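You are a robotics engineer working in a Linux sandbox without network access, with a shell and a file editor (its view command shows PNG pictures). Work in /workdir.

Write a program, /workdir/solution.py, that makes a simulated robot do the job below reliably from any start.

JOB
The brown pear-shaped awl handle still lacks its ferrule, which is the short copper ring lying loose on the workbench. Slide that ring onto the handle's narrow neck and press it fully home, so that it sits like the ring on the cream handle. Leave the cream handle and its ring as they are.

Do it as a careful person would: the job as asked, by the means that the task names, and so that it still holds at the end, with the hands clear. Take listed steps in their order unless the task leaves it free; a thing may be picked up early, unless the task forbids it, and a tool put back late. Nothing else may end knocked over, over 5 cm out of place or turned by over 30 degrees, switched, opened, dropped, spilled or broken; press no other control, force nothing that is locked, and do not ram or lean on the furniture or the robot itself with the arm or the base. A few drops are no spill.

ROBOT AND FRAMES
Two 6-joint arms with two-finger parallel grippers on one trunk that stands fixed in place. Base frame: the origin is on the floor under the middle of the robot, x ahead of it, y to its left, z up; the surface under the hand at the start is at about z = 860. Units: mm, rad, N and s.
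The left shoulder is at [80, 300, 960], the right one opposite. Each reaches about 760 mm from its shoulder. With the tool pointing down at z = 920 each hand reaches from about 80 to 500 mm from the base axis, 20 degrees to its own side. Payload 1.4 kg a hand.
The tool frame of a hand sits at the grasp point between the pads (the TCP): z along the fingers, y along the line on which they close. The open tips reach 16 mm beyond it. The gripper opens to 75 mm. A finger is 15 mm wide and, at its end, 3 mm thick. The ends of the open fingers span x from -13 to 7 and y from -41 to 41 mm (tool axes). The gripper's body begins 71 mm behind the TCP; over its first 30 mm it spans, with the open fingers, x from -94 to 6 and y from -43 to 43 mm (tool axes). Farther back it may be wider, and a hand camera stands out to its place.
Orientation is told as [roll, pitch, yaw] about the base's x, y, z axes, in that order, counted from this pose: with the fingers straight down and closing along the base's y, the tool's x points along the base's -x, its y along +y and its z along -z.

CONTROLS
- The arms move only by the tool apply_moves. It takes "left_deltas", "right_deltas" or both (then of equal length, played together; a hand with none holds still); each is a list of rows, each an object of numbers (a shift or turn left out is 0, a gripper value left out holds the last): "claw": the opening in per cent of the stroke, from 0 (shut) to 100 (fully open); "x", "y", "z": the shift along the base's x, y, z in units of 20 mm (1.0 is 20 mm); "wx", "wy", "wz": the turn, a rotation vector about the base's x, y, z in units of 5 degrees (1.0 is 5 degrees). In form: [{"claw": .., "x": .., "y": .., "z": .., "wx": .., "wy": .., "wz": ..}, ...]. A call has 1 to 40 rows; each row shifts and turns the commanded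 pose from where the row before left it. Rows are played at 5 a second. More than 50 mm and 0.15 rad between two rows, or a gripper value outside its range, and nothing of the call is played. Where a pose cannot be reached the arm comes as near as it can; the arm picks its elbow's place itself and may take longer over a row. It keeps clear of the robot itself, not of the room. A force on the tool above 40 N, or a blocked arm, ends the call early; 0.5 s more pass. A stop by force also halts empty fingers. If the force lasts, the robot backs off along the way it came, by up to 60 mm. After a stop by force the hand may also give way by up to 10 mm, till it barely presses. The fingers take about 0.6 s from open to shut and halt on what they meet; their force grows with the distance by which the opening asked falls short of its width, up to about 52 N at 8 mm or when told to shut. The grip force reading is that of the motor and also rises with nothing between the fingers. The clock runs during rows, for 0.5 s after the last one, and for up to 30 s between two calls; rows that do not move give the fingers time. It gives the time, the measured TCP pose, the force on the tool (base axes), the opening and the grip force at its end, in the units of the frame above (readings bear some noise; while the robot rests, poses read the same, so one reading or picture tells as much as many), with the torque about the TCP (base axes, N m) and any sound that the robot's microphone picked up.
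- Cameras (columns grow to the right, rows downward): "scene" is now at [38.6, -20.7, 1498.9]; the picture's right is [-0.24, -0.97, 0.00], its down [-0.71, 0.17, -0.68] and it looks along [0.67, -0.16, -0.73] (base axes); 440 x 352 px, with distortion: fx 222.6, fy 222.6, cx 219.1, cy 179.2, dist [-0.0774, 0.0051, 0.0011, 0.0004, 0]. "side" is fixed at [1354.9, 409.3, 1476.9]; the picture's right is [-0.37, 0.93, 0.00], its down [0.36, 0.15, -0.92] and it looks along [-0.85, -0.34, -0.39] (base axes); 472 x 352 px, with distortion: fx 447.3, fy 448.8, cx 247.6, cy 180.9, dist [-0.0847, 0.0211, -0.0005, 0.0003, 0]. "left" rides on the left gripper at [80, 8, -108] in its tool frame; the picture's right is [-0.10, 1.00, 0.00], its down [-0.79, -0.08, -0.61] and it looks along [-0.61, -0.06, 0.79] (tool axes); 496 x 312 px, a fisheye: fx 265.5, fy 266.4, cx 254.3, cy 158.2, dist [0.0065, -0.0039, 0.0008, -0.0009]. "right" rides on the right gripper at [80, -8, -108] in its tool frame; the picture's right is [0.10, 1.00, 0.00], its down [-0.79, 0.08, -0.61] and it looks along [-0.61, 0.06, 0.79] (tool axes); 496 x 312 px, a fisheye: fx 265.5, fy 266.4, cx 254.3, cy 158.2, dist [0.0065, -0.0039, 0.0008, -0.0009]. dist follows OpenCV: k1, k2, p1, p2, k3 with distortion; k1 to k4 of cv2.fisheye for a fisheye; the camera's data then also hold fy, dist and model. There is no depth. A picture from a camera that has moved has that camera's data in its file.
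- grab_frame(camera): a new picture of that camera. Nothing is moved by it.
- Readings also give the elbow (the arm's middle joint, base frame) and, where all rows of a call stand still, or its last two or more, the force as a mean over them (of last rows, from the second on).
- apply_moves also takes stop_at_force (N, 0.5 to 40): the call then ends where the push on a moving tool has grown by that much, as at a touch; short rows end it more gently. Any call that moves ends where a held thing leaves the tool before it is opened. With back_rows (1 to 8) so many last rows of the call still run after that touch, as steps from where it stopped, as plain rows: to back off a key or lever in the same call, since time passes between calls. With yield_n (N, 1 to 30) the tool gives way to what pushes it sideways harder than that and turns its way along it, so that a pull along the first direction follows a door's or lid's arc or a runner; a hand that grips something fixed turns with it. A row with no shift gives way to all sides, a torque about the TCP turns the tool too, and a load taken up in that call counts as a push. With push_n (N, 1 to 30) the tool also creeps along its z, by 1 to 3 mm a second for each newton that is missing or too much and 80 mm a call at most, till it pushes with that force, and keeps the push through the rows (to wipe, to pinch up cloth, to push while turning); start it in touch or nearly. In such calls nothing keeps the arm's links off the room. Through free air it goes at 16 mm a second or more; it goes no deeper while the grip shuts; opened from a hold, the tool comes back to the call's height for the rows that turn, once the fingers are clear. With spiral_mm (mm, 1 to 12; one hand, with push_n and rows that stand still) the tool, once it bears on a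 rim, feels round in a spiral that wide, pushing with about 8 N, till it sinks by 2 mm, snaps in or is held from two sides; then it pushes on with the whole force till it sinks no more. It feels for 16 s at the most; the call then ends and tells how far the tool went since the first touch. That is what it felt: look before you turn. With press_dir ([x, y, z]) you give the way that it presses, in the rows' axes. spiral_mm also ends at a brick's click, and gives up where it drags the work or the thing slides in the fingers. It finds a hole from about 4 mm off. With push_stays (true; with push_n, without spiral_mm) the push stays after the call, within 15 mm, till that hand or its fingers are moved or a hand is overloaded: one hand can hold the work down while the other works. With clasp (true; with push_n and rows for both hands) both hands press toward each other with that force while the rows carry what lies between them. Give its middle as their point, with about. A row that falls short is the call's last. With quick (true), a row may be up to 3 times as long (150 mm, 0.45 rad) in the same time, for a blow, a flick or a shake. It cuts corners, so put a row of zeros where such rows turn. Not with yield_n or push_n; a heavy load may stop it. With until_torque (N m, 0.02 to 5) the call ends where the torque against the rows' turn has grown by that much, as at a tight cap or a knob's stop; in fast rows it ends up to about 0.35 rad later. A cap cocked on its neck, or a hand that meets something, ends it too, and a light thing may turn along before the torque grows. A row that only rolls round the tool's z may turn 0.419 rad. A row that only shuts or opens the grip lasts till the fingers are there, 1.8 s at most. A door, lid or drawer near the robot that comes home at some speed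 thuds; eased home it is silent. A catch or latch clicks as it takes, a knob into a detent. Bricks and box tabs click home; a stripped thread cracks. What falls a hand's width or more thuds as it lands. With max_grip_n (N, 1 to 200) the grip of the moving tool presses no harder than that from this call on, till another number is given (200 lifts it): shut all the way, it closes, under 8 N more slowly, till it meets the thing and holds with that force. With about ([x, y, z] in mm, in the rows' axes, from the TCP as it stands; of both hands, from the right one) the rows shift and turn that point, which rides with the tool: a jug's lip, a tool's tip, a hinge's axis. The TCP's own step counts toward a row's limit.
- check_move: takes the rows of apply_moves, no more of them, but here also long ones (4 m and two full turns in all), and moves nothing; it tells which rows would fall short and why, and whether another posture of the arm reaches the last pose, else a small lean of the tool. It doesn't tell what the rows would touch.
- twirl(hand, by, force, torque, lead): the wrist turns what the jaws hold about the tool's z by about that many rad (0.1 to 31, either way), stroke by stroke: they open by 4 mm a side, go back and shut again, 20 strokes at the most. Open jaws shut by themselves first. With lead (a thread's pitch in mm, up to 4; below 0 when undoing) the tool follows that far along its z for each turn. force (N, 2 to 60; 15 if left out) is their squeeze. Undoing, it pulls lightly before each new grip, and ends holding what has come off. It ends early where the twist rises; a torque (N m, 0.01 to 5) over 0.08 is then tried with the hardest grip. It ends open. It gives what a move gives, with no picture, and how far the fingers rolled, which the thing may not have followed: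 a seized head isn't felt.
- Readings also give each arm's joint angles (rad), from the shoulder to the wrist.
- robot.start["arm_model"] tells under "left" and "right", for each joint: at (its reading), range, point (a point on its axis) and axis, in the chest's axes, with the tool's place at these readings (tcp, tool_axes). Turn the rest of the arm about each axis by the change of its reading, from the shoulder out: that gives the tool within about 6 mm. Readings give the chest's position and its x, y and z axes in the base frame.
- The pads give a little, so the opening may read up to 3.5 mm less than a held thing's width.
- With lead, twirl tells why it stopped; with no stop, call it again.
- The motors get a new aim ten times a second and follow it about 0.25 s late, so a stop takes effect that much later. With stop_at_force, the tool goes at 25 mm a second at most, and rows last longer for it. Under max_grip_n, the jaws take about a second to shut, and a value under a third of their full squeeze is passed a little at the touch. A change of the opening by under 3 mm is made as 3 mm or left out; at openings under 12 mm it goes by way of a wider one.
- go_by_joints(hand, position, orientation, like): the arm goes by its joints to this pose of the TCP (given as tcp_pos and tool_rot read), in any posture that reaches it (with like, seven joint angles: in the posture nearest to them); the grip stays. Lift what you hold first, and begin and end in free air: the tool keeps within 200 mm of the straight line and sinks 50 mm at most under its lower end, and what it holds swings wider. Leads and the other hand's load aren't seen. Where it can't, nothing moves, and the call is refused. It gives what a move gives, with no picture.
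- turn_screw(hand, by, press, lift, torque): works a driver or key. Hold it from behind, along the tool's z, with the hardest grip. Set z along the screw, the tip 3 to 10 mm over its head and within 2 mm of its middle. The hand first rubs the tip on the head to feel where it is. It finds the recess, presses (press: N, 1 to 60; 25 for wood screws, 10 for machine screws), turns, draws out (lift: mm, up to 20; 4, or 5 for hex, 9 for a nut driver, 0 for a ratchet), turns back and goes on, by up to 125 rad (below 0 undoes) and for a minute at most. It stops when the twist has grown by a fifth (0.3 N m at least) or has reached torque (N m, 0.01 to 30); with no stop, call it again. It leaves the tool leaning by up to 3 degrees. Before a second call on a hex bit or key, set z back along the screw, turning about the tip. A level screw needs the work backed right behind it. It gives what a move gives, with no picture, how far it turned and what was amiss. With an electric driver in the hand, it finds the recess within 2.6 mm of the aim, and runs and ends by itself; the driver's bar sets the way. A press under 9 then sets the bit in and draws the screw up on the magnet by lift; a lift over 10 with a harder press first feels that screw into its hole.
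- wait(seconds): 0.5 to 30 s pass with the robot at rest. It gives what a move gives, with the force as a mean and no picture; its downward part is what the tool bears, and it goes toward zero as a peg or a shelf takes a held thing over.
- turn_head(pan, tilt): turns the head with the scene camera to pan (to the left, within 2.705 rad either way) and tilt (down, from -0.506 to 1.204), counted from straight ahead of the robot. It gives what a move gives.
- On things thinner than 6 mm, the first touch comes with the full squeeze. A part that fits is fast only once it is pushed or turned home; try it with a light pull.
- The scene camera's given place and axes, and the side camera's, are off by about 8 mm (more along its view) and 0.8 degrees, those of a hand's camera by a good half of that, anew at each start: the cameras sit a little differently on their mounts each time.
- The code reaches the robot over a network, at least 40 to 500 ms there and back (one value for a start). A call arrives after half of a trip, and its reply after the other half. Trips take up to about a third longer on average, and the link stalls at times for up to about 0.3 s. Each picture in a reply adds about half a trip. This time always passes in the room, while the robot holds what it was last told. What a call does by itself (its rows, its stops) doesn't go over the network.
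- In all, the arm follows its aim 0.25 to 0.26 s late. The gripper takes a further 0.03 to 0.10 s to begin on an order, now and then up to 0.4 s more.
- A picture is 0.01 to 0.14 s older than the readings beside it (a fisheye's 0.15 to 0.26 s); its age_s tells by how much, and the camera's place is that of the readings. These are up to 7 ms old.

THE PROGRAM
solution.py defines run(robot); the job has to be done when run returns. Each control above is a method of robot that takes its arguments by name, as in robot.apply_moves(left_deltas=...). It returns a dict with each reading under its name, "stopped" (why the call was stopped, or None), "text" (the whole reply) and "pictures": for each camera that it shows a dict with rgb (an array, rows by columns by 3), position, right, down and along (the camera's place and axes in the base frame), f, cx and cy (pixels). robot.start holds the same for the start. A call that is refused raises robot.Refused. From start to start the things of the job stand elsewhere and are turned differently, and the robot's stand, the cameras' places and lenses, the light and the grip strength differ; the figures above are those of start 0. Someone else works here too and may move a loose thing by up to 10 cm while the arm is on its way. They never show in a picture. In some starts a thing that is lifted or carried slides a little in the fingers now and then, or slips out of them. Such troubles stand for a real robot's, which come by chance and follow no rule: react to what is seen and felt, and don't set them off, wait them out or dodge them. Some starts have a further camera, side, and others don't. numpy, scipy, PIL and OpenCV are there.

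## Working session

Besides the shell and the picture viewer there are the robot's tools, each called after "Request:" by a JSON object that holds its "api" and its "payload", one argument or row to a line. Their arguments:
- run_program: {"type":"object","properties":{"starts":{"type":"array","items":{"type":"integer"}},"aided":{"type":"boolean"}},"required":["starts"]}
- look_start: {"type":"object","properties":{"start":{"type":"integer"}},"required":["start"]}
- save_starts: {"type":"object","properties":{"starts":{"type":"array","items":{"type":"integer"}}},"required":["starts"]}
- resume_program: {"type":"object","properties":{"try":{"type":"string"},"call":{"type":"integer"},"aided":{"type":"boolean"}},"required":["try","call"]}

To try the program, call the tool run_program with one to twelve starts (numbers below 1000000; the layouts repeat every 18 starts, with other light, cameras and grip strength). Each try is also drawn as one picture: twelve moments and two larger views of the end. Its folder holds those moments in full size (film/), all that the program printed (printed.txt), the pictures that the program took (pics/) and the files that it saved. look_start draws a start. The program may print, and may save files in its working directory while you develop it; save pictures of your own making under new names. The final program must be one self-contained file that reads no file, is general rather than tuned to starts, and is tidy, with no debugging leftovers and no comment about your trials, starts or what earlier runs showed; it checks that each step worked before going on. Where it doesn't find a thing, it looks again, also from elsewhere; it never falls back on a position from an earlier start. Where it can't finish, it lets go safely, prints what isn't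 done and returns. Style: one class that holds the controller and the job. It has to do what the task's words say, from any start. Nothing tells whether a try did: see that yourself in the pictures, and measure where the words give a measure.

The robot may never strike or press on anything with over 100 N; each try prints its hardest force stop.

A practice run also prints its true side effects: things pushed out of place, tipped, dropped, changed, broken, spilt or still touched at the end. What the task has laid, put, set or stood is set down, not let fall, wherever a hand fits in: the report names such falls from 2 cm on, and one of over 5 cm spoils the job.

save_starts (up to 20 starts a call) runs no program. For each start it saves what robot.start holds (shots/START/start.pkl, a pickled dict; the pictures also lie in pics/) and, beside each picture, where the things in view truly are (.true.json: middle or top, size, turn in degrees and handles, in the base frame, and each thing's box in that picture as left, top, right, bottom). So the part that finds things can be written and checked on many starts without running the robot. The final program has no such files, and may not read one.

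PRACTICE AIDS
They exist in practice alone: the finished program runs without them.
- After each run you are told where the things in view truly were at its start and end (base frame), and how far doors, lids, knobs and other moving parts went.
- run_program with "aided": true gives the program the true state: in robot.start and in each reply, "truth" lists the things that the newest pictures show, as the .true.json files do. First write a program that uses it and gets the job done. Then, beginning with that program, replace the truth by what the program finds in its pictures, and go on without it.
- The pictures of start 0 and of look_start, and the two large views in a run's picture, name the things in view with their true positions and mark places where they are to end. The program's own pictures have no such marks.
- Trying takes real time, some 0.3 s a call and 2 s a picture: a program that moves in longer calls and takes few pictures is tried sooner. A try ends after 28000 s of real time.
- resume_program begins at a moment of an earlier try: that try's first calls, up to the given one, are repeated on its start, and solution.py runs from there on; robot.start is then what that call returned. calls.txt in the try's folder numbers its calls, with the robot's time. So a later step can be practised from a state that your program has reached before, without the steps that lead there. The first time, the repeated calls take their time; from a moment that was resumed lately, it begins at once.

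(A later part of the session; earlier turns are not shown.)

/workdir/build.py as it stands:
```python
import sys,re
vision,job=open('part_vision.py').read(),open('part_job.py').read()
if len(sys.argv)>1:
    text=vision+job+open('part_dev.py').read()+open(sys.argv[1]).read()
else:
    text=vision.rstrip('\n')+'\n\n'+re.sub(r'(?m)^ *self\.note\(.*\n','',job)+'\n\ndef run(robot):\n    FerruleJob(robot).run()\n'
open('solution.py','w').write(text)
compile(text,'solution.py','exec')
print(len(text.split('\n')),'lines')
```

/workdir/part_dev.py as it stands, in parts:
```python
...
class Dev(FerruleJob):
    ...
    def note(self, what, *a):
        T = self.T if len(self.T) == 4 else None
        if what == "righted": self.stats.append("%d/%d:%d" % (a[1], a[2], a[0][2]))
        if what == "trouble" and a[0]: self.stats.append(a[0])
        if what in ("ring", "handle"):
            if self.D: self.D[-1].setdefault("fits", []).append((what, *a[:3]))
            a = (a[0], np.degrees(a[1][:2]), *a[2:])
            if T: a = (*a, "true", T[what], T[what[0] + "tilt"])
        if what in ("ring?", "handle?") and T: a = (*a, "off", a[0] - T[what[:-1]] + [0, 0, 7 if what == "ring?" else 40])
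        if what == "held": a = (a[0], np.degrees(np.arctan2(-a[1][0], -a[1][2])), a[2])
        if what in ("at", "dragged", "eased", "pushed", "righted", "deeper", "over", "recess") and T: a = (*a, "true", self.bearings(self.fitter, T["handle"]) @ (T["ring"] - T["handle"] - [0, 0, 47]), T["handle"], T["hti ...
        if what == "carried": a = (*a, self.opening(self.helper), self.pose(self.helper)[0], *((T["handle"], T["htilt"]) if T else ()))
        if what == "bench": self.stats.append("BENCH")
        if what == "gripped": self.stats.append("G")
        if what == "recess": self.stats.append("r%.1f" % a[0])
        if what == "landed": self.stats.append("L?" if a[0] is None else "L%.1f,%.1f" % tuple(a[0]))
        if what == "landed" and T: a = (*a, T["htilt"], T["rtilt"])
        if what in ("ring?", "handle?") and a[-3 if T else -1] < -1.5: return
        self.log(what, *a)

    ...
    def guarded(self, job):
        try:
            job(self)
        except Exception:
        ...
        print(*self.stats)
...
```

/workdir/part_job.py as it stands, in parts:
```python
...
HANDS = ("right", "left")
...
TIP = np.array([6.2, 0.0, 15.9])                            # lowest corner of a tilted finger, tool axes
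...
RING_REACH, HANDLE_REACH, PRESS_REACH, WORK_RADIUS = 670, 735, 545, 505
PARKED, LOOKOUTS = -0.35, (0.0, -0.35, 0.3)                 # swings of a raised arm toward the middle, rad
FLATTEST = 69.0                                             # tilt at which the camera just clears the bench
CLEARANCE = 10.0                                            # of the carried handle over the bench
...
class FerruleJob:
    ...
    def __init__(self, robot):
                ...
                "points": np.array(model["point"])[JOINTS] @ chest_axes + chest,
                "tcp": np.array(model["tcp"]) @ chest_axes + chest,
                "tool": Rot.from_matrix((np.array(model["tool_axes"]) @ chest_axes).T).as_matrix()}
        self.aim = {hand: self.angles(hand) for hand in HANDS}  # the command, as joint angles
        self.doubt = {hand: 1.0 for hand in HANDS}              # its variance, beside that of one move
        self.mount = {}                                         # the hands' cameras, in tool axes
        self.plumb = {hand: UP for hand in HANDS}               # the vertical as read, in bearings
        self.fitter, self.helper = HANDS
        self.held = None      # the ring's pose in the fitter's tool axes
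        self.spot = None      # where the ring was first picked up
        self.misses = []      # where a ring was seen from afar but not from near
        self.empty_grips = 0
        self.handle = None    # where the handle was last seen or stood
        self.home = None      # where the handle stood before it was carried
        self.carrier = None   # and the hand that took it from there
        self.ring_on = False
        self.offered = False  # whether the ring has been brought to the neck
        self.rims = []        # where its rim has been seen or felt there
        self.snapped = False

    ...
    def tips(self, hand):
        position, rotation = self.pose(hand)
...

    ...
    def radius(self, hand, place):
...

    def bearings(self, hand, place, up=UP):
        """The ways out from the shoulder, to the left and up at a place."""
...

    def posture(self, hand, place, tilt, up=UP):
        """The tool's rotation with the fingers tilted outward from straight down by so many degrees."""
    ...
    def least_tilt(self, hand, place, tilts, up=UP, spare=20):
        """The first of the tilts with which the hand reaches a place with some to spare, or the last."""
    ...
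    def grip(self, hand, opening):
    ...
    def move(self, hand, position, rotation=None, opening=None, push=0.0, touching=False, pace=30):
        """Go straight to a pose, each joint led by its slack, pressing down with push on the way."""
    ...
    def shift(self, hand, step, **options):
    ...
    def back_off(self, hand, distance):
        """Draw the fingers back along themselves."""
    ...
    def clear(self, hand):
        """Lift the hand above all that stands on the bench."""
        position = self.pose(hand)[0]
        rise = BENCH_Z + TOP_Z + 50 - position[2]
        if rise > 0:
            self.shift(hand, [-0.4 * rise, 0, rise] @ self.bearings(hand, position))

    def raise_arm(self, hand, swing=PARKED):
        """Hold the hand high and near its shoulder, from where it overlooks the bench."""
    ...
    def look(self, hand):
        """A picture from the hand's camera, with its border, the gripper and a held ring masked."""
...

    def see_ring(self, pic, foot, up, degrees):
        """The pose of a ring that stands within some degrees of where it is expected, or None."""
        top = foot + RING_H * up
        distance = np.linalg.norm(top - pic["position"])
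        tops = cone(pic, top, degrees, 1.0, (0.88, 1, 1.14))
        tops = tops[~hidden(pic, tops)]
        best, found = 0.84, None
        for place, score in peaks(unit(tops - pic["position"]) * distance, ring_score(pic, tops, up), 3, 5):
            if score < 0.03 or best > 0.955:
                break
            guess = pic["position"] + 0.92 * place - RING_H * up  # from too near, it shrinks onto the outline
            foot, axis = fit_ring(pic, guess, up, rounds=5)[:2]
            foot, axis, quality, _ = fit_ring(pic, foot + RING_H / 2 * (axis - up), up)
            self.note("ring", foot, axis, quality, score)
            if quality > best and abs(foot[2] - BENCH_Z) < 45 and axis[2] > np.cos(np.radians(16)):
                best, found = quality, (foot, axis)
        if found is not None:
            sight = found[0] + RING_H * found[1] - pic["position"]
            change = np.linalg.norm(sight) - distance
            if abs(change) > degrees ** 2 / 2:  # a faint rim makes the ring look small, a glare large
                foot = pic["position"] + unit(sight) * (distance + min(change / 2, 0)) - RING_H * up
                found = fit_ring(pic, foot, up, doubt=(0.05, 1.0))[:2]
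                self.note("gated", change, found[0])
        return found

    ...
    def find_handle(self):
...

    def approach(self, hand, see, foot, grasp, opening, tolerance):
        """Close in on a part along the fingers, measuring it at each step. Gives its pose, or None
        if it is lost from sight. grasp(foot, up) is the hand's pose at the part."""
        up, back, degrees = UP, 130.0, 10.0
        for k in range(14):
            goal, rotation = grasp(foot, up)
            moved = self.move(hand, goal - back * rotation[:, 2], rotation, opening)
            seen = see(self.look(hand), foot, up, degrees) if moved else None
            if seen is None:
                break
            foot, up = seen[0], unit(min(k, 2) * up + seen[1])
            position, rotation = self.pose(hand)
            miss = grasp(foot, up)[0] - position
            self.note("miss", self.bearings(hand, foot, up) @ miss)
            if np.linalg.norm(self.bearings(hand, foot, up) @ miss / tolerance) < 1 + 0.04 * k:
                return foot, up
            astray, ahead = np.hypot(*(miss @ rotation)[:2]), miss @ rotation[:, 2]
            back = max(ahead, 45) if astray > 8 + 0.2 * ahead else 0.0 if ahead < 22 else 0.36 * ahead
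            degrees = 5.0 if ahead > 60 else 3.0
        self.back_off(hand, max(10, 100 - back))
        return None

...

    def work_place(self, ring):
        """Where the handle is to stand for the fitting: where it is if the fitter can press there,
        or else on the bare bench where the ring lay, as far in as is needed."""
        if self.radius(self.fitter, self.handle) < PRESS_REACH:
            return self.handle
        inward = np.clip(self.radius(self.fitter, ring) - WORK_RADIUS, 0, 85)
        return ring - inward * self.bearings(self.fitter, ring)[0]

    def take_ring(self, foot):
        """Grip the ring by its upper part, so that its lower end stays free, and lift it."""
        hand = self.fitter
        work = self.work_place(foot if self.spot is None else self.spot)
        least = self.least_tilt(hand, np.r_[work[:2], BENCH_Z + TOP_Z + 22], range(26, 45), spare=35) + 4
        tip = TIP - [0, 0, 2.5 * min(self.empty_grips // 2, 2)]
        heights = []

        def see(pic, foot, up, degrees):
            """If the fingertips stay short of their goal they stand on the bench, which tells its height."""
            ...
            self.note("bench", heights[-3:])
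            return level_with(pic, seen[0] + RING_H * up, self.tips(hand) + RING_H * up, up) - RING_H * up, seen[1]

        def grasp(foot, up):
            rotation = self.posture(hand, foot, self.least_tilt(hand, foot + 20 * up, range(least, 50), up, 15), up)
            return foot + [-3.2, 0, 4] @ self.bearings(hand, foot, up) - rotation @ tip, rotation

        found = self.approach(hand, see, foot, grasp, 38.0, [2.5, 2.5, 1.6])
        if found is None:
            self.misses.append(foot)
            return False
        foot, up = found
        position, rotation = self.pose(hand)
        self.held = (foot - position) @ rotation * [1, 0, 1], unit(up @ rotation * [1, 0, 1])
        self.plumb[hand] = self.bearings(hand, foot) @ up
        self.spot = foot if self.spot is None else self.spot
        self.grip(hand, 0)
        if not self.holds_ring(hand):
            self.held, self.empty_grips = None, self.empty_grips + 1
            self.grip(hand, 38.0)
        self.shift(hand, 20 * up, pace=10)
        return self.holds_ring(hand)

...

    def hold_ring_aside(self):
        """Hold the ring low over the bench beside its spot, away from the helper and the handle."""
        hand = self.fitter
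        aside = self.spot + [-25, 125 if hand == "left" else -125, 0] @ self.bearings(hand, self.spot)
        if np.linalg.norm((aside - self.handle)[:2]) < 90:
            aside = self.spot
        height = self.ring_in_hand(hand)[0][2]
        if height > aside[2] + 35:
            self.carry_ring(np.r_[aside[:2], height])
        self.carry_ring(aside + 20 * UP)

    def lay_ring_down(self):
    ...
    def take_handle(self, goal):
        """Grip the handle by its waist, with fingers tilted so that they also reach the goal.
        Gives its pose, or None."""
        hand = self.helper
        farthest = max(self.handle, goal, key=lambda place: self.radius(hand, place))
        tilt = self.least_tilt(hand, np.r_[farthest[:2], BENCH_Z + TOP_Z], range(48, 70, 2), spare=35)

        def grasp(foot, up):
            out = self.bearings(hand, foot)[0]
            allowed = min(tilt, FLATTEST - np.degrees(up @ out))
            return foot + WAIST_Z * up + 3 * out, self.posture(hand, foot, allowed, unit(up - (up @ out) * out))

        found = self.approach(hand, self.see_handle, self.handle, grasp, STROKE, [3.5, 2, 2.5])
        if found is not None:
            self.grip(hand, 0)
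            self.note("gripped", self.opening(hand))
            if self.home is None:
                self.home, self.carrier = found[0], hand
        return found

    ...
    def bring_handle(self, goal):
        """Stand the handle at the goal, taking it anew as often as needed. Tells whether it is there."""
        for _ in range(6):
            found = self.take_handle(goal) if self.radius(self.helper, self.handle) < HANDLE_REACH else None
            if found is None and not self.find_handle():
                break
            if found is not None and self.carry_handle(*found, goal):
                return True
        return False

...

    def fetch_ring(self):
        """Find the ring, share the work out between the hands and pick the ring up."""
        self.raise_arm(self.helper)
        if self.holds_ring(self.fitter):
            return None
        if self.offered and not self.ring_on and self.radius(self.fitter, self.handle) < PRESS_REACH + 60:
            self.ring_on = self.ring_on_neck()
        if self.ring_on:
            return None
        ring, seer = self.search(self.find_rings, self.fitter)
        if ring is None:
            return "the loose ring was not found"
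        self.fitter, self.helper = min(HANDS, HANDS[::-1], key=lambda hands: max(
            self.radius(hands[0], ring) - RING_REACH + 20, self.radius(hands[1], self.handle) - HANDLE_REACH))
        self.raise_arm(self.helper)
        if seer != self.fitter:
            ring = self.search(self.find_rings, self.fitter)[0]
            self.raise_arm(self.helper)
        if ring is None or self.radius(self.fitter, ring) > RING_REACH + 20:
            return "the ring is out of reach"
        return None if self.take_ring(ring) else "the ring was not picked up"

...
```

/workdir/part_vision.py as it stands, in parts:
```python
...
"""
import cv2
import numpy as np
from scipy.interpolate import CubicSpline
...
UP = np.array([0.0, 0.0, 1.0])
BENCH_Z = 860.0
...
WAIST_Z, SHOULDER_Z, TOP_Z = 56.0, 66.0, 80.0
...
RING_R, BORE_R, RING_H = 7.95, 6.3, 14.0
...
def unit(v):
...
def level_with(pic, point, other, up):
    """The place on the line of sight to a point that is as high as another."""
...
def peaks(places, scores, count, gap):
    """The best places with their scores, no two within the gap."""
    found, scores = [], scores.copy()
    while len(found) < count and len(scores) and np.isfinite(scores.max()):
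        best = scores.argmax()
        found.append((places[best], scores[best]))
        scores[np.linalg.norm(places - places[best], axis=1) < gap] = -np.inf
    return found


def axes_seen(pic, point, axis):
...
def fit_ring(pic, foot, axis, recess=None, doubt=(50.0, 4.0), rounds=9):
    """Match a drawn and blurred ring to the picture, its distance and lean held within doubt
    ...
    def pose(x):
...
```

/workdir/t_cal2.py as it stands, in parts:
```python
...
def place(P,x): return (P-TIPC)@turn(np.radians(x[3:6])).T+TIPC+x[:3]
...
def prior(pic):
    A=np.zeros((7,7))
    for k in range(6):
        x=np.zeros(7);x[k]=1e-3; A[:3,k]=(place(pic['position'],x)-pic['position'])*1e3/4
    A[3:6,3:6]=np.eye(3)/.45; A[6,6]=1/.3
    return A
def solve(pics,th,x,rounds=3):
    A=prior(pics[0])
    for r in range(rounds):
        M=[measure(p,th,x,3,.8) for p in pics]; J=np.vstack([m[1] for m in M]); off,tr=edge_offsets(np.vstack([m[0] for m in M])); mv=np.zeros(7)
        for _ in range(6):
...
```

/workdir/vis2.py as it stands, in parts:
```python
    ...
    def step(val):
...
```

```bash
cd /workdir && python3 - <<'EOF'
j=open('part_job.py').read()
def rep(a,b):
    global j
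    assert j.count(a)==1,(j.count(a),a)
    j=j.replace(a,b)
def between(a,b,new):
    global j
    i=j.index(a);k=j.index(b,i)
    j=j[:i]+new+j[k:]
rep('''    def see_ring(self, pic, foot, up, degrees):
        """The pose of a ring that stands within some degrees of where it is expected, or None."""
''','''    def see_ring(self, pic, foot, up, degrees, felt=False):
        """The pose of a ring that stands within some degrees of where it is expected, or None.
        Its distance is kept if it has been felt, or if its size would change that too much."""
''')
between('''            change = np.linalg.norm(sight) - distance
''','''        return found

    def neck(self):''','''            self.note("size", np.linalg.norm(sight) - distance)
            if felt or abs(np.linalg.norm(sight) - distance) > degrees ** 2 / 2:
                foot = pic["position"] + unit(sight) * distance - RING_H * up
                found = fit_ring(pic, foot, up, doubt=(0.05, 1.5))[:2]
                self.note("kept", found[0], np.degrees(found[1][:2]))
''')
between('''    def approach(self, hand''','''    def work_place(self, ring):''','''    def approach(self, hand, see, foot, up, grasp, opening, tolerance, back=FAR):
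        """Close in on a part along the fingers from so far back, measuring it at each step. Gives its
        pose, or None if it is lost from sight. grasp(foot, up) is the hand's pose at the part."""
        for k in range(12):
            goal, rotation = grasp(foot, up)
            if not self.move(hand, goal - back * rotation[:, 2], rotation, opening):
                break
            seen = see(self.look(hand), foot, up, 10.0 if back == FAR else 5.0 if back > 22 else 3.0)
            if seen is None:
                break
            foot, up = seen[0], unit(2 * (1 - back / FAR) * up + seen[1])
            position, rotation = self.pose(hand)
            miss = grasp(foot, up)[0] - position
            self.note("miss", self.bearings(hand, foot, up) @ miss)
            if np.linalg.norm(self.bearings(hand, foot, up) @ miss / tolerance) < 1 + 0.04 * k:
                return foot, up
            astray, ahead = np.hypot(*(miss @ rotation)[:2]), miss @ rotation[:, 2]
            back = np.clip(ahead, 45, FAR) if astray > 8 + 0.2 * ahead else 0.0 if ahead < 22 else 0.36 * ahead
        self.back_off(hand, max(10, 100 - back))
        return None

    def lower(self, hand, place):
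        """Lower the hand at a place till it, or what it holds, rests lightly on the bench."""
        rotation = self.pose(hand)[1]
        for _ in range(10):
            height = self.pose(hand)[0][2]
            self.move(hand, np.r_[place[:2], height - 9], rotation, touching=True, pace=5)
            self.note("lowered", self.pose(hand)[0][2] - height, self.pose(hand)[0][2] - place[2])
            if height - self.pose(hand)[0][2] < 3.5:
                break
        self.shift(hand, 1.0 * UP, touching=True)

    def set_down(self, hand, place, opening):
        """Stand what the hand holds on the bench, let go and draw back. Gives where the hand let go."""
        self.lower(hand, place)
        position = self.pose(hand)[0]
        self.grip(hand, opening)
        self.back_off(hand, 100)
        return position

''')
between('''    def take_ring(self, foot):''','''        if found is None:
            self.misses.append(foot)''','''    def feel_ring(self, foot, up):
        """Rest the fingertips on the bench beside the ring: their height tells its distance better
        than its size, which a faint rim or a glare falsifies. Gives its pose, or None."""
        hand = self.fitter
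        self.lower(hand, self.pose(hand)[0])
        pic = self.look(hand)
        seen = self.see_ring(pic, foot, up, 5.0)
        if seen is None:
            self.back_off(hand, 100)
            return None
        top = level_with(pic, seen[0] + RING_H * seen[1], self.tips(hand) + RING_H * up, up)
        self.note("felt", self.bearings(hand, foot, up) @ (top - RING_H * up - foot), top - RING_H * up)
        return top - RING_H * up, up

    def take_ring(self, foot):
        """Grip the ring by its upper part, so that its lower end stays free, and lift it."""
        hand = self.fitter
        work = self.work_place(foot if self.spot is None else self.spot)
        least = self.least_tilt(hand, np.r_[work[:2], BENCH_Z + TOP_Z + 22], range(26, 45), spare=35) + 4

        def grasp(foot, up, offset):
            rotation = self.posture(hand, foot, self.least_tilt(hand, foot + 20 * up, range(least, 50), up, 15), up)
            return foot + offset @ self.bearings(hand, foot, up) - rotation @ TIP, rotation

        over, at = partial(grasp, offset=[-7, 0, 12]), partial(grasp, offset=[-3.2, 0, 4])
        found = self.approach(hand, self.see_ring, foot, UP, over, 38.0, [9, 3, 9])
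        found = found and self.feel_ring(*found)
        found = found and self.approach(hand, partial(self.see_ring, felt=True), *found, at, 38.0, [2.5, 2.5, 1.6], 0)
''')
rep('''            self.held, self.empty_grips = None, self.empty_grips + 1
''','''            self.held = None
''')
rep('''        self.empty_grips = 0
''','')
rep('''self.approach(hand, self.see_handle, self.handle, grasp,''','''self.approach(hand, self.see_handle, self.handle, UP, grasp,''')
rep('''FLATTEST = 69.0 ''','''FAR = 130.0                                                 # from where a hand closes in on a part
FLATTEST = 69.0 ''')
rep('''    def hold_ring_aside(self):
        """Hold the ring low over the bench beside its spot, away from the helper and the handle."""
        hand = self.fitter
        aside = self.spot + [-25, 125 if hand == "left" else -125, 0] @ self.bearings(hand, self.spot)
        if np.linalg.norm((aside - self.handle)[:2]) < 90:
''','''    def beside(self, hand, spot):
        """Where a hand waits with the ring from a spot, and how far that is from the handle."""
        aside = spot + [-25, 125 if hand == "left" else -125, 0] @ self.bearings(hand, spot)
        return aside, np.linalg.norm((aside - self.handle)[:2])

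    def hold_ring_aside(self):
        """Hold the ring low over the bench beside its spot, away from the helper and the handle."""
        hand = self.fitter
        aside, room = self.beside(hand, self.spot)
        if room < 90:
''')
between('''        self.fitter, self.helper = min(HANDS, HANDS[::-1], key''','''        self.raise_arm(self.helper)
        if seer''','''        self.fitter, self.helper = min(HANDS, HANDS[::-1], key=lambda hands: self.strain(*hands, ring))
''')
rep('''    def fetch_ring(self):
''','''    def strain(self, fitter, helper, ring):
        """By how much a share of the work overtaxes the hands' reach or the room between them."""
        return max(self.radius(fitter, ring) - RING_REACH + 20, self.radius(helper, self.handle) - HANDLE_REACH,
                   110 - self.beside(fitter, ring)[1])

    def fetch_ring(self):
''')
rep('''        for _ in range(6):
            found = self.take_handle(goal) if self.radius(self.helper, self.handle) < HANDLE_REACH else None
            if found is None and not self.find_handle():
                break
''','''        for k in range(6):
            found = self.take_handle(goal) if self.radius(self.helper, self.handle) < HANDLE_REACH else None
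            if found is None and k > 0:  # the hand with the ring may be in the way
                self.lay_ring_down()
                self.raise_arm(self.fitter)
            if found is None and not self.find_handle():
                break
''')
open('part_job.py','w').write(j)
v=open('part_vision.py').read()
v=v.replace('import cv2\n','from functools import partial\n\nimport cv2\n',1)
open('part_vision.py','w').write(v)
d=open('part_dev.py').read()
d=d.replace('''        if what == "bench": self.stats.append("BENCH")
''','''        if what == "felt": self.stats.append("F%.0f" % a[0][0])
''')
open('part_dev.py','w').write(d)
EOF
cat > exp37.py <<'EOF'


class Left(Dev):
    def strain(self, fitter, helper, ring):
        s = super().strain(fitter, helper, ring)
        return s - 1000 * (fitter == "left" and self.handle[0] > 660)


def run(robot):
    s = Left(robot); s.guarded(Dev.run)
EOF
python3 build.py exp37.py
```

```text
1415 lines
```

Request:
{"api": "run_program", "payload": {
  "starts": [300,301,102,126],
  "aided": true
}}

```text
start 300: the program ran to its end; ended at 230 s after 145 calls; force stops 0; side effects: none; picture: runs/040_start300/film.png
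truly, at the start (base frame, mm): walnut awl handle middle [566.0, 60.0, 900.0], turned 26.0 degrees; copper ferrule middle [480.0, -200.0, 867.0], turned -90.0 degrees; speed dial middle [632.0, 394.0, 967.0], turned to 0.0 degrees (shut 0.0, open 270.0); sliding caliper middle [664.0, -380.0, 863.0], turned 90.0 degrees; lathe switch middle [637.0, 442.0, 965.0], turned to -16.0 degrees (shut -16.0, open 16.0); caliper slider middle [656.0, -441.0, 864.0], slid to -0.0 (shut 0.0, open 120.0); pencil middle [700.0, -230.0, 864.0], turned -5.0 degrees; half-inch copper pipe middle [715.0, -395.0, 868.0], turned -89.0 degrees; cherry blank middle [705.0, -155.0, 880.0], turned -3.0 degrees; maple blank middle [700.0, -80.0, 880.0], turned 2.0 degrees; steel awl shaft middle [769.0, -370.0, 862.0], turned 0.0 degrees; clump of shavings before the tailstock middle [658.0, 578.0, 869.0], turned -90.0 degrees; spindle gouge middle [811.0, 137.0, 877.0], turned -1.0 degrees; steel awl shaft middle [820.0, -370.0, 862.0], turned -175.0 degrees; roughing gouge middle [811.0, 205.0, 877.0], turned 2.0 degrees
truly, at the end (base frame, mm): walnut awl handle middle [567.0, 56.0, 900.0], turned 29.0 degrees; speed dial middle [632.0, 394.0, 967.0], turned to 0.0 degrees (shut 0.0, open 270.0); lathe switch middle [637.0, 442.0, 965.0], turned to -16.0 degrees (shut -16.0, open 16.0); copper ferrule middle [567.0, 56.0, 933.0], turned -69.0 degrees; sliding caliper middle [664.0, -380.0, 863.0], turned 90.0 degrees; pencil middle [700.0, -230.0, 864.0], turned -5.0 degrees; caliper slider middle [656.0, -441.0, 864.0], slid to -0.0 (shut 0.0, open 120.0); cherry blank middle [705.0, -155.0, 880.0], turned -3.0 degrees; half-inch copper pipe middle [715.0, -395.0, 868.0], turned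 -89.0 degrees; maple blank middle [700.0, -80.0, 880.0], turned 2.0 degrees; tailstock screw handwheel middle [749.0, 510.0, 1129.0], turned to -0.0 degrees (shut 0.0, open 360.0); steel awl shaft middle [769.0, -370.0, 862.0], turned 0.0 degrees; spindle gouge middle [811.0, 137.0, 877.0], turned -1.0 degrees; clump of shavings before the tailstock middle [658.0, 578.0, 869.0], turned -90.0 degrees; roughing gouge middle [811.0, 205.0, 877.0], turned 2.0 degrees; steel awl shaft middle [820.0, -370.0, 862.0], turned -175.0 degrees
truly, parts that move: speed dial turns from 0 (shut) to 270 (open) degrees: 0 at the start, 0 to 0 on the way, 0 at the end; lathe switch turns from -16 (shut) to 16 (open) degrees: -16 at the start, -16 to -16 on the way, -16 at the end; caliper slider slides from 0 (shut) to 120 (open) mm: -0 at the start, -0 to -0 on the way, -0 at the end; tailstock screw handwheel turns from 0 (shut) to 360 (open) degrees: -0 at the start, -0 to -0 on the way, -0 at the end; tailstock slides from 0 (shut) to 200 (open) mm: 0 at the start, 0 to 0 on the way, 0 at the end
The ring is pressed home.
F-2 G 8/4:-10 r1.1 L-3.3,0.0 r1.5 L0.6,0.2 r0.2 G

start 301: the program ran to its end; ended at 770 s after 449 calls; force stops 0; side effects: none; picture: runs/040_start301/film.png
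truly, at the start (base frame, mm): walnut awl handle middle [675.0, -44.0, 900.0], turned 58.0 degrees; caliper slider middle [505.0, -351.0, 864.0], slid to -0.0 (shut 0.0, open 120.0); sliding caliper middle [554.0, -314.0, 863.0], turned 45.0 degrees; half-inch copper pipe middle [580.0, -361.0, 868.0], turned -134.0 degrees; steel awl shaft middle [636.0, -381.0, 862.0], turned -45.0 degrees; copper ferrule middle [552.0, -57.0, 867.0], turned -135.0 degrees; pencil middle [686.0, -233.0, 864.0], turned -50.0 degrees; steel awl shaft middle [672.0, -417.0, 862.0], turned 140.0 degrees; paint brush middle [583.0, -548.0, 868.0], turned -45.0 degrees; cherry blank middle [742.0, -184.0, 880.0], turned -48.0 degrees; wooden mallet middle [781.0, -477.0, 890.0], turned -135.0 degrees; maple blank middle [792.0, -127.0, 880.0], turned -43.0 degrees
truly, at the end (base frame, mm): walnut awl handle middle [675.0, -42.0, 900.0], turned 45.0 degrees; caliper slider middle [505.0, -351.0, 864.0], slid to -0.0 (shut 0.0, open 120.0); sliding caliper middle [554.0, -314.0, 863.0], turned 45.0 degrees; half-inch copper pipe middle [580.0, -361.0, 868.0], turned -134.0 degrees; steel awl shaft middle [636.0, -381.0, 862.0], turned -45.0 degrees; pencil middle [686.0, -233.0, 864.0], turned -50.0 degrees; steel awl shaft middle [672.0, -417.0, 862.0], turned 140.0 degrees; copper ferrule middle [675.0, -42.0, 933.0], turned -171.0 degrees; cherry blank middle [742.0, -184.0, 880.0], turned -48.0 degrees; paint brush middle [583.0, -548.0, 868.0], turned -45.0 degrees; wooden mallet middle [781.0, -477.0, 890.0], turned -135.0 degrees; copper ferrule middle [849.0, -297.0, 933.0], turned -135.0 degrees; maple blank middle [792.0, -127.0, 880.0], turned -43.0 degrees; maple awl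 handle middle [849.0, -297.0, 900.0], turned -135.0 degrees
truly, parts that move: caliper slider slides from 0 (shut) to 120 (open) mm: -0 at the start, -0 to -0 on the way, -0 at the end
The ring is pressed home.
F-23 the ring was not picked up F-33 the ring was not picked up F-45 the ring was not picked up the ring was not picked up the ring was not picked up the ring was not picked up F-39 the ring was not picked up F-17 G 8/4:0 9/6:0 7/3:1 10/4:0 6/5:-10 r2.1 L1.2,-0.2 r1.1 G G

start 102: the program ran to its end; ended at 211 s after 156 calls; force stops 0; side effects: none; picture: runs/040_start102/film.png
truly, at the start (base frame, mm): walnut awl handle middle [566.0, 60.0, 900.0], turned 26.0 degrees; copper ferrule middle [480.0, -200.0, 867.0], turned -90.0 degrees; speed dial middle [632.0, 394.0, 967.0], turned to 0.0 degrees (shut 0.0, open 270.0); sliding caliper middle [664.0, -380.0, 863.0], turned 90.0 degrees; lathe switch middle [637.0, 442.0, 965.0], turned to -16.0 degrees (shut -16.0, open 16.0); caliper slider middle [656.0, -441.0, 864.0], slid to -0.0 (shut 0.0, open 120.0); pencil middle [700.0, -230.0, 864.0], turned -5.0 degrees; half-inch copper pipe middle [715.0, -395.0, 868.0], turned -89.0 degrees; cherry blank middle [705.0, -155.0, 880.0], turned -3.0 degrees; maple blank middle [700.0, -80.0, 880.0], turned 2.0 degrees; steel awl shaft middle [769.0, -370.0, 862.0], turned 0.0 degrees; clump of shavings before the tailstock middle [658.0, 578.0, 869.0], turned -90.0 degrees; spindle gouge middle [811.0, 137.0, 877.0], turned -1.0 degrees; steel awl shaft middle [820.0, -370.0, 862.0], turned -175.0 degrees; roughing gouge middle [811.0, 205.0, 877.0], turned 2.0 degrees
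truly, at the end (base frame, mm): walnut awl handle middle [568.0, 57.0, 900.0], turned 26.0 degrees; speed dial middle [632.0, 394.0, 967.0], turned to 0.0 degrees (shut 0.0, open 270.0); lathe switch middle [637.0, 442.0, 965.0], turned to -16.0 degrees (shut -16.0, open 16.0); copper ferrule middle [568.0, 57.0, 933.0], turned -67.0 degrees; sliding caliper middle [664.0, -380.0, 863.0], turned 90.0 degrees; pencil middle [700.0, -230.0, 864.0], turned -5.0 degrees; caliper slider middle [656.0, -441.0, 864.0], slid to -0.0 (shut 0.0, open 120.0); cherry blank middle [705.0, -155.0, 880.0], turned -3.0 degrees; half-inch copper pipe middle [715.0, -395.0, 868.0], turned -89.0 degrees; tailstock screw handwheel middle [749.0, 510.0, 1129.0], turned to -0.0 degrees (shut 0.0, open 360.0); maple blank middle [700.0, -80.0, 880.0], turned 2.0 degrees; steel awl shaft middle [769.0, -370.0, 862.0], turned 0.0 degrees; spindle gouge middle [811.0, 137.0, 877.0], turned -1.0 degrees; clump of shavings before the tailstock middle [658.0, 578.0, 869.0], turned -90.0 degrees; roughing gouge middle [811.0, 205.0, 877.0], turned 2.0 degrees; steel awl shaft middle [820.0, -370.0, 862.0], turned -175.0 degrees
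truly, parts that move: speed dial turns from 0 (shut) to 270 (open) degrees: 0 at the start, 0 to 0 on the way, 0 at the end; lathe switch turns from -16 (shut) to 16 (open) degrees: -16 at the start, -16 to -16 on the way, -16 at the end; caliper slider slides from 0 (shut) to 120 (open) mm: -0 at the start, -0 to -0 on the way, -0 at the end; tailstock screw handwheel turns from 0 (shut) to 360 (open) degrees: -0 at the start, -0 to -0 on the way, -0 at the end; tailstock slides from 0 (shut) to 200 (open) mm: 0 at the start, 0 to 0 on the way, 0 at the end
The ring is pressed home.
F-4 G 8/4:-10 r1.1 L3.8,0.3 r0.5 L0.3,0.0 r0.2 G

start 126: the program ran to its end; ended at 222 s after 132 calls; force stops 0; side effects: none; picture: runs/040_start126/film.png
truly, at the start (base frame, mm): walnut awl handle middle [479.0, 62.0, 900.0], turned 128.0 degrees; copper ferrule middle [530.0, -150.0, 867.0], turned -90.0 degrees; sliding caliper middle [714.0, -330.0, 863.0], turned 90.0 degrees; caliper slider middle [706.0, -391.0, 864.0], slid to -0.0 (shut 0.0, open 120.0); speed dial middle [682.0, 444.0, 967.0], turned to 0.0 degrees (shut 0.0, open 270.0); lathe switch middle [687.0, 492.0, 965.0], turned to -16.0 degrees (shut -16.0, open 16.0); pencil middle [750.0, -180.0, 864.0], turned -5.0 degrees; half-inch copper pipe middle [765.0, -345.0, 868.0], turned -89.0 degrees; cherry blank middle [755.0, -105.0, 880.0], turned -3.0 degrees; steel awl shaft middle [819.0, -320.0, 862.0], turned 0.0 degrees; spindle gouge middle [861.0, 187.0, 877.0], turned -1.0 degrees; maple blank middle [750.0, -30.0, 880.0], turned 2.0 degrees
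truly, at the end (base frame, mm): walnut awl handle middle [481.0, 59.0, 900.0], turned 126.0 degrees; copper ferrule middle [481.0, 59.0, 933.0], turned -77.0 degrees; speed dial middle [682.0, 444.0, 967.0], turned to 0.0 degrees (shut 0.0, open 270.0); lathe switch middle [687.0, 492.0, 965.0], turned to -16.0 degrees (shut -16.0, open 16.0); sliding caliper middle [714.0, -330.0, 863.0], turned 90.0 degrees; caliper slider middle [706.0, -391.0, 864.0], slid to -0.0 (shut 0.0, open 120.0); pencil middle [750.0, -180.0, 864.0], turned -5.0 degrees; half-inch copper pipe middle [765.0, -345.0, 868.0], turned -89.0 degrees; cherry blank middle [755.0, -105.0, 880.0], turned -3.0 degrees; steel awl shaft middle [819.0, -320.0, 862.0], turned 0.0 degrees; spindle gouge middle [861.0, 187.0, 877.0], turned -1.0 degrees; maple blank middle [750.0, -30.0, 880.0], turned 2.0 degrees; tailstock screw handwheel middle [799.0, 560.0, 1129.0], turned to -0.0 degrees (shut 0.0, open 360.0)
truly, parts that move: caliper slider slides from 0 (shut) to 120 (open) mm: -0 at the start, -0 to -0 on the way, -0 at the end; speed dial turns from 0 (shut) to 270 (open) degrees: 0 at the start, 0 to 0 on the way, 0 at the end; lathe switch turns from -16 (shut) to 16 (open) degrees: -16 at the start, -16 to -16 on the way, -16 at the end; tailstock screw handwheel turns from 0 (shut) to 360 (open) degrees: -0 at the start, -0 to -0 on the way, -0 at the end
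The ring is pressed home.
F-3 G 8/4:-10 r1.6 L1.9,-0.2 r0.4 G
```

```bash
cd /workdir && awk '/== take_ring/{c++} c==1||c==2||c==4||c==8' runs/040_start301/log.txt | sed -n '/== take_ring/,/== end take_ring/p' | cut -c1-140 | head -130
```

```text
24 == take_ring
25    mv left [  95.6 -114.7  -70. ] err [ 0.5 -2.4  1.1] [-0.4 -0.4  0.1] r 512 z 1011 w 37.9
26 ring [558.7 -67.9 863.7] [ 1.2 -2.6] 0.96 0.71 true [552. -57. 867.] 0
26 size 25.22
26 miss [  99.1   -4.1 -116.5]
27    mv left [ 59.   -2.2 -78.3] err [-1.3 -0.4  0.2] [0.3 0.1 0. ] r 572 z 934 w 37.9
28 ring [560.6 -69.4 862. ] [ 0.3 -2.2] 0.96 0.86 true [552. -57. 867.] 0
28 size 2.73
28 miss [ 40.1   0.2 -43. ]
29    mv left [ 24.9   1.  -28.2] err [0.  0.7 0.1] [-0.1 -0.1  0.2] r 596 z 906 w 37.9
30 ring [574.2 -77.2 856.9] [-4.4  3.2] 0.98 0.77 true [552. -57. 867.] 0
30 size 14.68
30 kept [562.6 -68.3 862.8] [-2.5  1.2]
30 miss [ 14.3   1.6 -15.7]
31    mv left [ 14.2   2.  -15.7] err [-1.4  0.7 -0.6] [-0.1 -0.2 -0. ] r 610 z 890 w 37.9
32 ring [577.2 -80.4 856.9] [-3.8  2.8] 0.97 0.6 true [552. -57. 867.] 0
32 size 18.67
32 kept [562.9 -68.5 862.9] [-1.8  0.6]
32 miss [ 1.4 -0.5  0.6]
33    mv left [ 0.  0. -9.] err [-0.7  0.1  2.4] [-0.   0.1  0.1] r 609 z 881 w 37.9
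33 lowered -6.6 -6.6
34    mv left [ 0.7 -0.1 -9. ] err [-0.5  0.1  8.5] [-0.3 -0.1 -0.1] r 609 z 874 w 37.9
34 lowered -0.5 -7.1
35    mv left [0. 0. 1.] err [ 0.5 -0.2  2.8]  r 608 z 884 w 37.9
36 ring [579.7 -83.2 856.9] [-3.1  0.3] 0.96 0.58 true [552. -57. 867.] 0
36 size 22.59
36 kept [562.9 -69.1 863.8] [-2.4 -0.8]
36 felt [-22.9   0.5   8.1] [544.6 -54.6 870.9]
37    mv left [-16.4   0.    4.3] err [ 0.2 -0.3  1.1] [-0.1  0.   0.1] r 593 z 891 w 37.9
38 ring [557.7 -66.9 863.9] [ 0.  -0.7] 0.96 0.63 true [552. -57. 867.] 0
38 size 19.4
38 kept [543.9 -55.2 871.3] [ 0.6 -2.7]
38 miss [-0.4 -0.7 -0.7]
41    mv left [ 0.1 -0.4 20. ] err [-0.   0.6  1.3]  r 593 z 911 w 37.9
41 == end take_ring False t 64.1
48 == take_ring
49    mv left [ 124.  -124.9 -114.2] err [-0.5  0.5 -0.8] [ 0.2  0.3 -0.1] r 538 z 967 w 37.9
50 ring [582.6 -82.4 852.1] [-1.7 -0.5] 0.98 0.79 true [556. -56. 867.] 0
50 size 2.08
50 miss [ 94.   -0.3 -88.7]
51    mv left [ 62.9   1.3 -54.2] err [1.8 0.4 2.3] [-0.  -0.6 -0.2] r 600 z 912 w 37.9
52 ring [577.2 -78.2 858.3] [-3.2  0. ] 0.97 0.59 true [556. -56. 867.] 0
52 size -9.02
52 miss [ 23.5  -0.3 -29.5]
53    mv left [ 15.    0.3 -19. ] err [-2.   0.2 -0.8] [-0.1 -0.   0.2] r 617 z 895 w 37.9
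54 ring [579.  -80.8 858.4] [-3.1  1.1] 0.96 0.35 true [556. -56. 867.] 0
54 size 2.56
54 miss [13.7 -1.  -9.5]
55    mv left [14.1 -0.8 -9. ] err [ 0.1  1.7 -0.7] [-0.1  0.2  0.2] r 629 z 885 w 37.9
56 ring [577.9 -77.  860.4] [-3.6  0.8] 0.95 0.1 true [556. -56. 867.] 0
56 size -3.96
56 miss [-3.   0.8  2.9]
57    mv left [ 0.  0. -9.] err [ 1.3 -0.3  7.6] [-0.  -0.7 -0. ] r 629 z 876 w 37.9
57 lowered -1.4 -1.4
58    mv left [0. 0. 1.] err [0.6 0.1 2.3]  r 631 z 884 w 37.9
59 ring [578.4 -77.7 861.4] [-4.5  1.7] 0.95 0.23 true [556. -56. 867.] 0
59 ring [566.3 -55.5 859.5] [-3.2  6.7] 0.78 0.06 true [556. -56. 867.] 0
59 ring [572.  -80.2 855.6] [ -6.2 -12.1] 0.86 0.05 true [556. -56. 867.] 0
59 size 0.09
59 felt [-33.    1.1  11.1] [551.3 -56.6 870. ]
60    mv left [-32.4   1.8   3.3] err [-0.1  0.4 -1.1] [-0.1  0.1  0.2] r 599 z 890 w 37.9
61 ring [556.6 -58.2 868.9] [-1.  -0.3] 0.95 0.68 true [556. -56. 867.] 0
61 size 5.7
61 kept [552.6 -55.  870.8] [-1.  -0.7]
61 miss [0.2 1.7 1.9]
62    mv left [0.1 1.7 1.9] err [-0.5  0.  -3. ] [-0.   0.4 -0. ] r 599 z 891 w 37.9
63 ring [556.8 -58.6 868.6] [-0.1 -1.1] 0.95 0.67 true [556. -56. 867.] 0
63 size 6.49
63 kept [552.2 -54.9 870.7] [ 0.1 -1.1]
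63 miss [ 0.2 -0.1  3. ]
64    mv left [ 0.2 -0.2  3. ] err [-0.2 -0.5 -3.2] [-0.1  0.1  0.1] r 598 z 891 w 37.9
65 ring [559.6 -61.3 867.5] [-0.9 -0.2] 0.95 0.67 true [556. -56. 867.] 0
65 size 10.41
65 kept [551.9 -55.1 870.8] [-0.1 -0.7]
65 miss [0.3 0.2 3.3]
66    mv left [0.2 0.2 3.3] err [-0.6 -0.2  0.9] [-0.  -0.1  0.1] r 599 z 891 w 37.9
67 ring [570.5 -70.3 861.1] [-2.7  1.2] 0.95 0.72 true [556. -56. 867.] 0
67 size 25.31
67 kept [551.6 -54.9 870.1] [-0.5 -1.4]
67 miss [ 0.4  0.1 -1.5]
70    mv left [-0.1 -0.4 20. ] err [ 1.  -0.   1.9]  r 599 z 914 w 37.9
70 == end take_ring False t 111.7
106 == take_ring
107    mv left [ 114.8 -117.7  -94.2] err [-1.9 -0.4 -0.5] [-0.2  0.3  0.4] r 528 z 985 w 37.9
108 ring [579.5 -77.2 855.7] [-0.7  0.7] 0.97 0.87 true [560. -56. 867.] 0
108 size 14.94
108 miss [ 100.     0.8 -103.1]
109    mv left [ 65.9   0.6 -64.3] err [-0.2  0.6  2.4] [-0.3 -0.2  0.4] r 592 z 920 w 37.9
110 ring [585.7 -78.3 855.8] [-3.   1.7] 0.98 0.68 true [560. -56. 867.] 0
110 size 4.53
110 miss [ 39.6   1.7 -41.2]
111    mv left [ 26.5   1.8 -25.2] err [3.5 0.2 6.2] [ 0.1 -1.2  0.3] r 618 z 897 w 37.9
112 ring [584.3 -77.1 858.2] [-3.9  1.1] 0.96 0.21 true [560. -56. 867.] 0
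112 size -2.89
112 miss [  8.3  -0.5 -18.8]
113    mv left [  9.2  -0.3 -18.4] err [-0.  -1.5 -0.1] [-0.1 -0.1  0. ] r 631 z 885 w 37.9
115    mv left [-70.5  -0.8  70.9] err [-0.6  0.4 -2.9]  r 561 z 956 w 37.9
115 == end take_ring False t 186.0
272 == take_ring
273    mv left [  49.3 -268.4  -96.8] err [-0.3 -2.4  1.3] [-0.5 -0.2 -0.4] r 524 z 985 w 37.9
274 ring [568.3 -69.8 862.3] [ 3.  -1.5] 0.97 0.85 true [560. -56. 867.] 0
274 size 7.03
274 miss [ 96.9 -19.4 -90.4]
275    mv left [ 59.2 -22.3 -60.3] err [-0.1 -1.   2. ] [-0.2 -0.1 -0. ] r 584 z 926 w 37.9
276 ring [586.4 -82.6 853.3] [-3.3  1.5] 0.98 0.84 true [560. -56. 867.] 0
276 size 22.37
276 kept [569.8 -69.2 863.1] [-1.2 -1.3]
276 miss [ 33.1   1.1 -35.8]
277    mv left [ 20.2   1.4 -23.8] err [-0.2  0.2  1.1] [-0.1 -0.   0. ] r 604 z 904 w 37.9
278 ring [578.9 -77.1 858.9] [-3.8  0.9] 0.97 0.58 true [560. -56. 867.] 0
278 size 11.52
278 kept [570.  -69.8 863.2] [-2.8 -0.3]
278 miss [ 12.5  -1.  -14. ]
279    mv left [ 12.4  -0.7 -14.1] err [-0.9  1.6  0.3] [ 0.1 -0.4 -0.1] r 617 z 891 w 37.9
280 ring [590.9 -87.6 854.9] [-2.6  1.8] 0.96 0.49 true [560. -56. 867.] 0
280 size 27.86
280 kept [570.1 -70.1 863.4] [-1.6 -0.1]
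280 miss [ 0.9 -1.7 -0.2]
281    mv left [ 0.  0. -9.] err [-0.2  2.   1.3] [-0.   0.   0.1] r 616 z 882 w 37.9
281 lowered -7.7 -7.7
282    mv left [ 0.2 -2.  -9. ] err [-0.1  0.4  8.5] [-0.  -0.5  0. ] r 616 z 874 w 37.9
282 lowered -0.5 -8.2
283    mv left [0. 0. 1.] err [-0.2  0.8  0.3]  r 616 z 884 w 37.9
284 ring [549.9 -58.9 870.4] [4.6 2.7] 0.9 0.22 true [560. -56. 867.] 0
284 ring [583.7 -80.  860.4] [-1.8  1.8] 0.95 0.06 true [560. -56. 867.] 0
284 ring [567.2 -76.6 858.8] [ 1.  -7.7] 0.85 0.04 true [560. -56. 867.] 0
284 size 16.4
284 kept [571.2 -69.4 864.5] [-1.4  0.4]
284 felt [-17.1   2.3   5.3] [557.5 -58.3 868.7]
285    mv left [-11.   -0.7   4.4] err [0.1 2.4 0.6] [ 0.2 -0.2  0.4] r 605 z 888 w 37.9
```

```bash
cd /workdir && python3 - <<'EOF'
j=open('part_job.py').read()
def rep(a,b):
    global j
    assert j.count(a)==1,(j.count(a),a)
    j=j.replace(a,b)
rep('''rests lightly on the bench."""''','''stands on the bench."""''')
rep('''                break
        self.shift(hand, 1.0 * UP, touching=True)

''','''                break

''')
rep('''        position = self.pose(hand)[0]
        self.grip(hand, opening)
''','''        position = self.pose(hand)[0]
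        self.shift(hand, 1.0 * UP, touching=True)
        self.grip(hand, opening)
''')
rep('''        found = found and self.feel_ring(*found)
        found = found and self.approach(hand, partial(self.see_ring, felt=True), *found, at, 38.0, [2.5, 2.5, 1.6], 0)
''','''        for _ in range(3):
            felt = found and self.feel_ring(*found)
            settled = felt is None or np.linalg.norm((felt[0] - found[0])[:2]) < 5
            found = felt and self.approach(hand, partial(self.see_ring, felt=True), *felt, at, 38.0, [2.5, 2.5, 1.6], 0)
            if settled:
                break
''')
open('part_job.py','w').write(j)
EOF
python3 build.py exp37.py
```

```text
1419 lines
```

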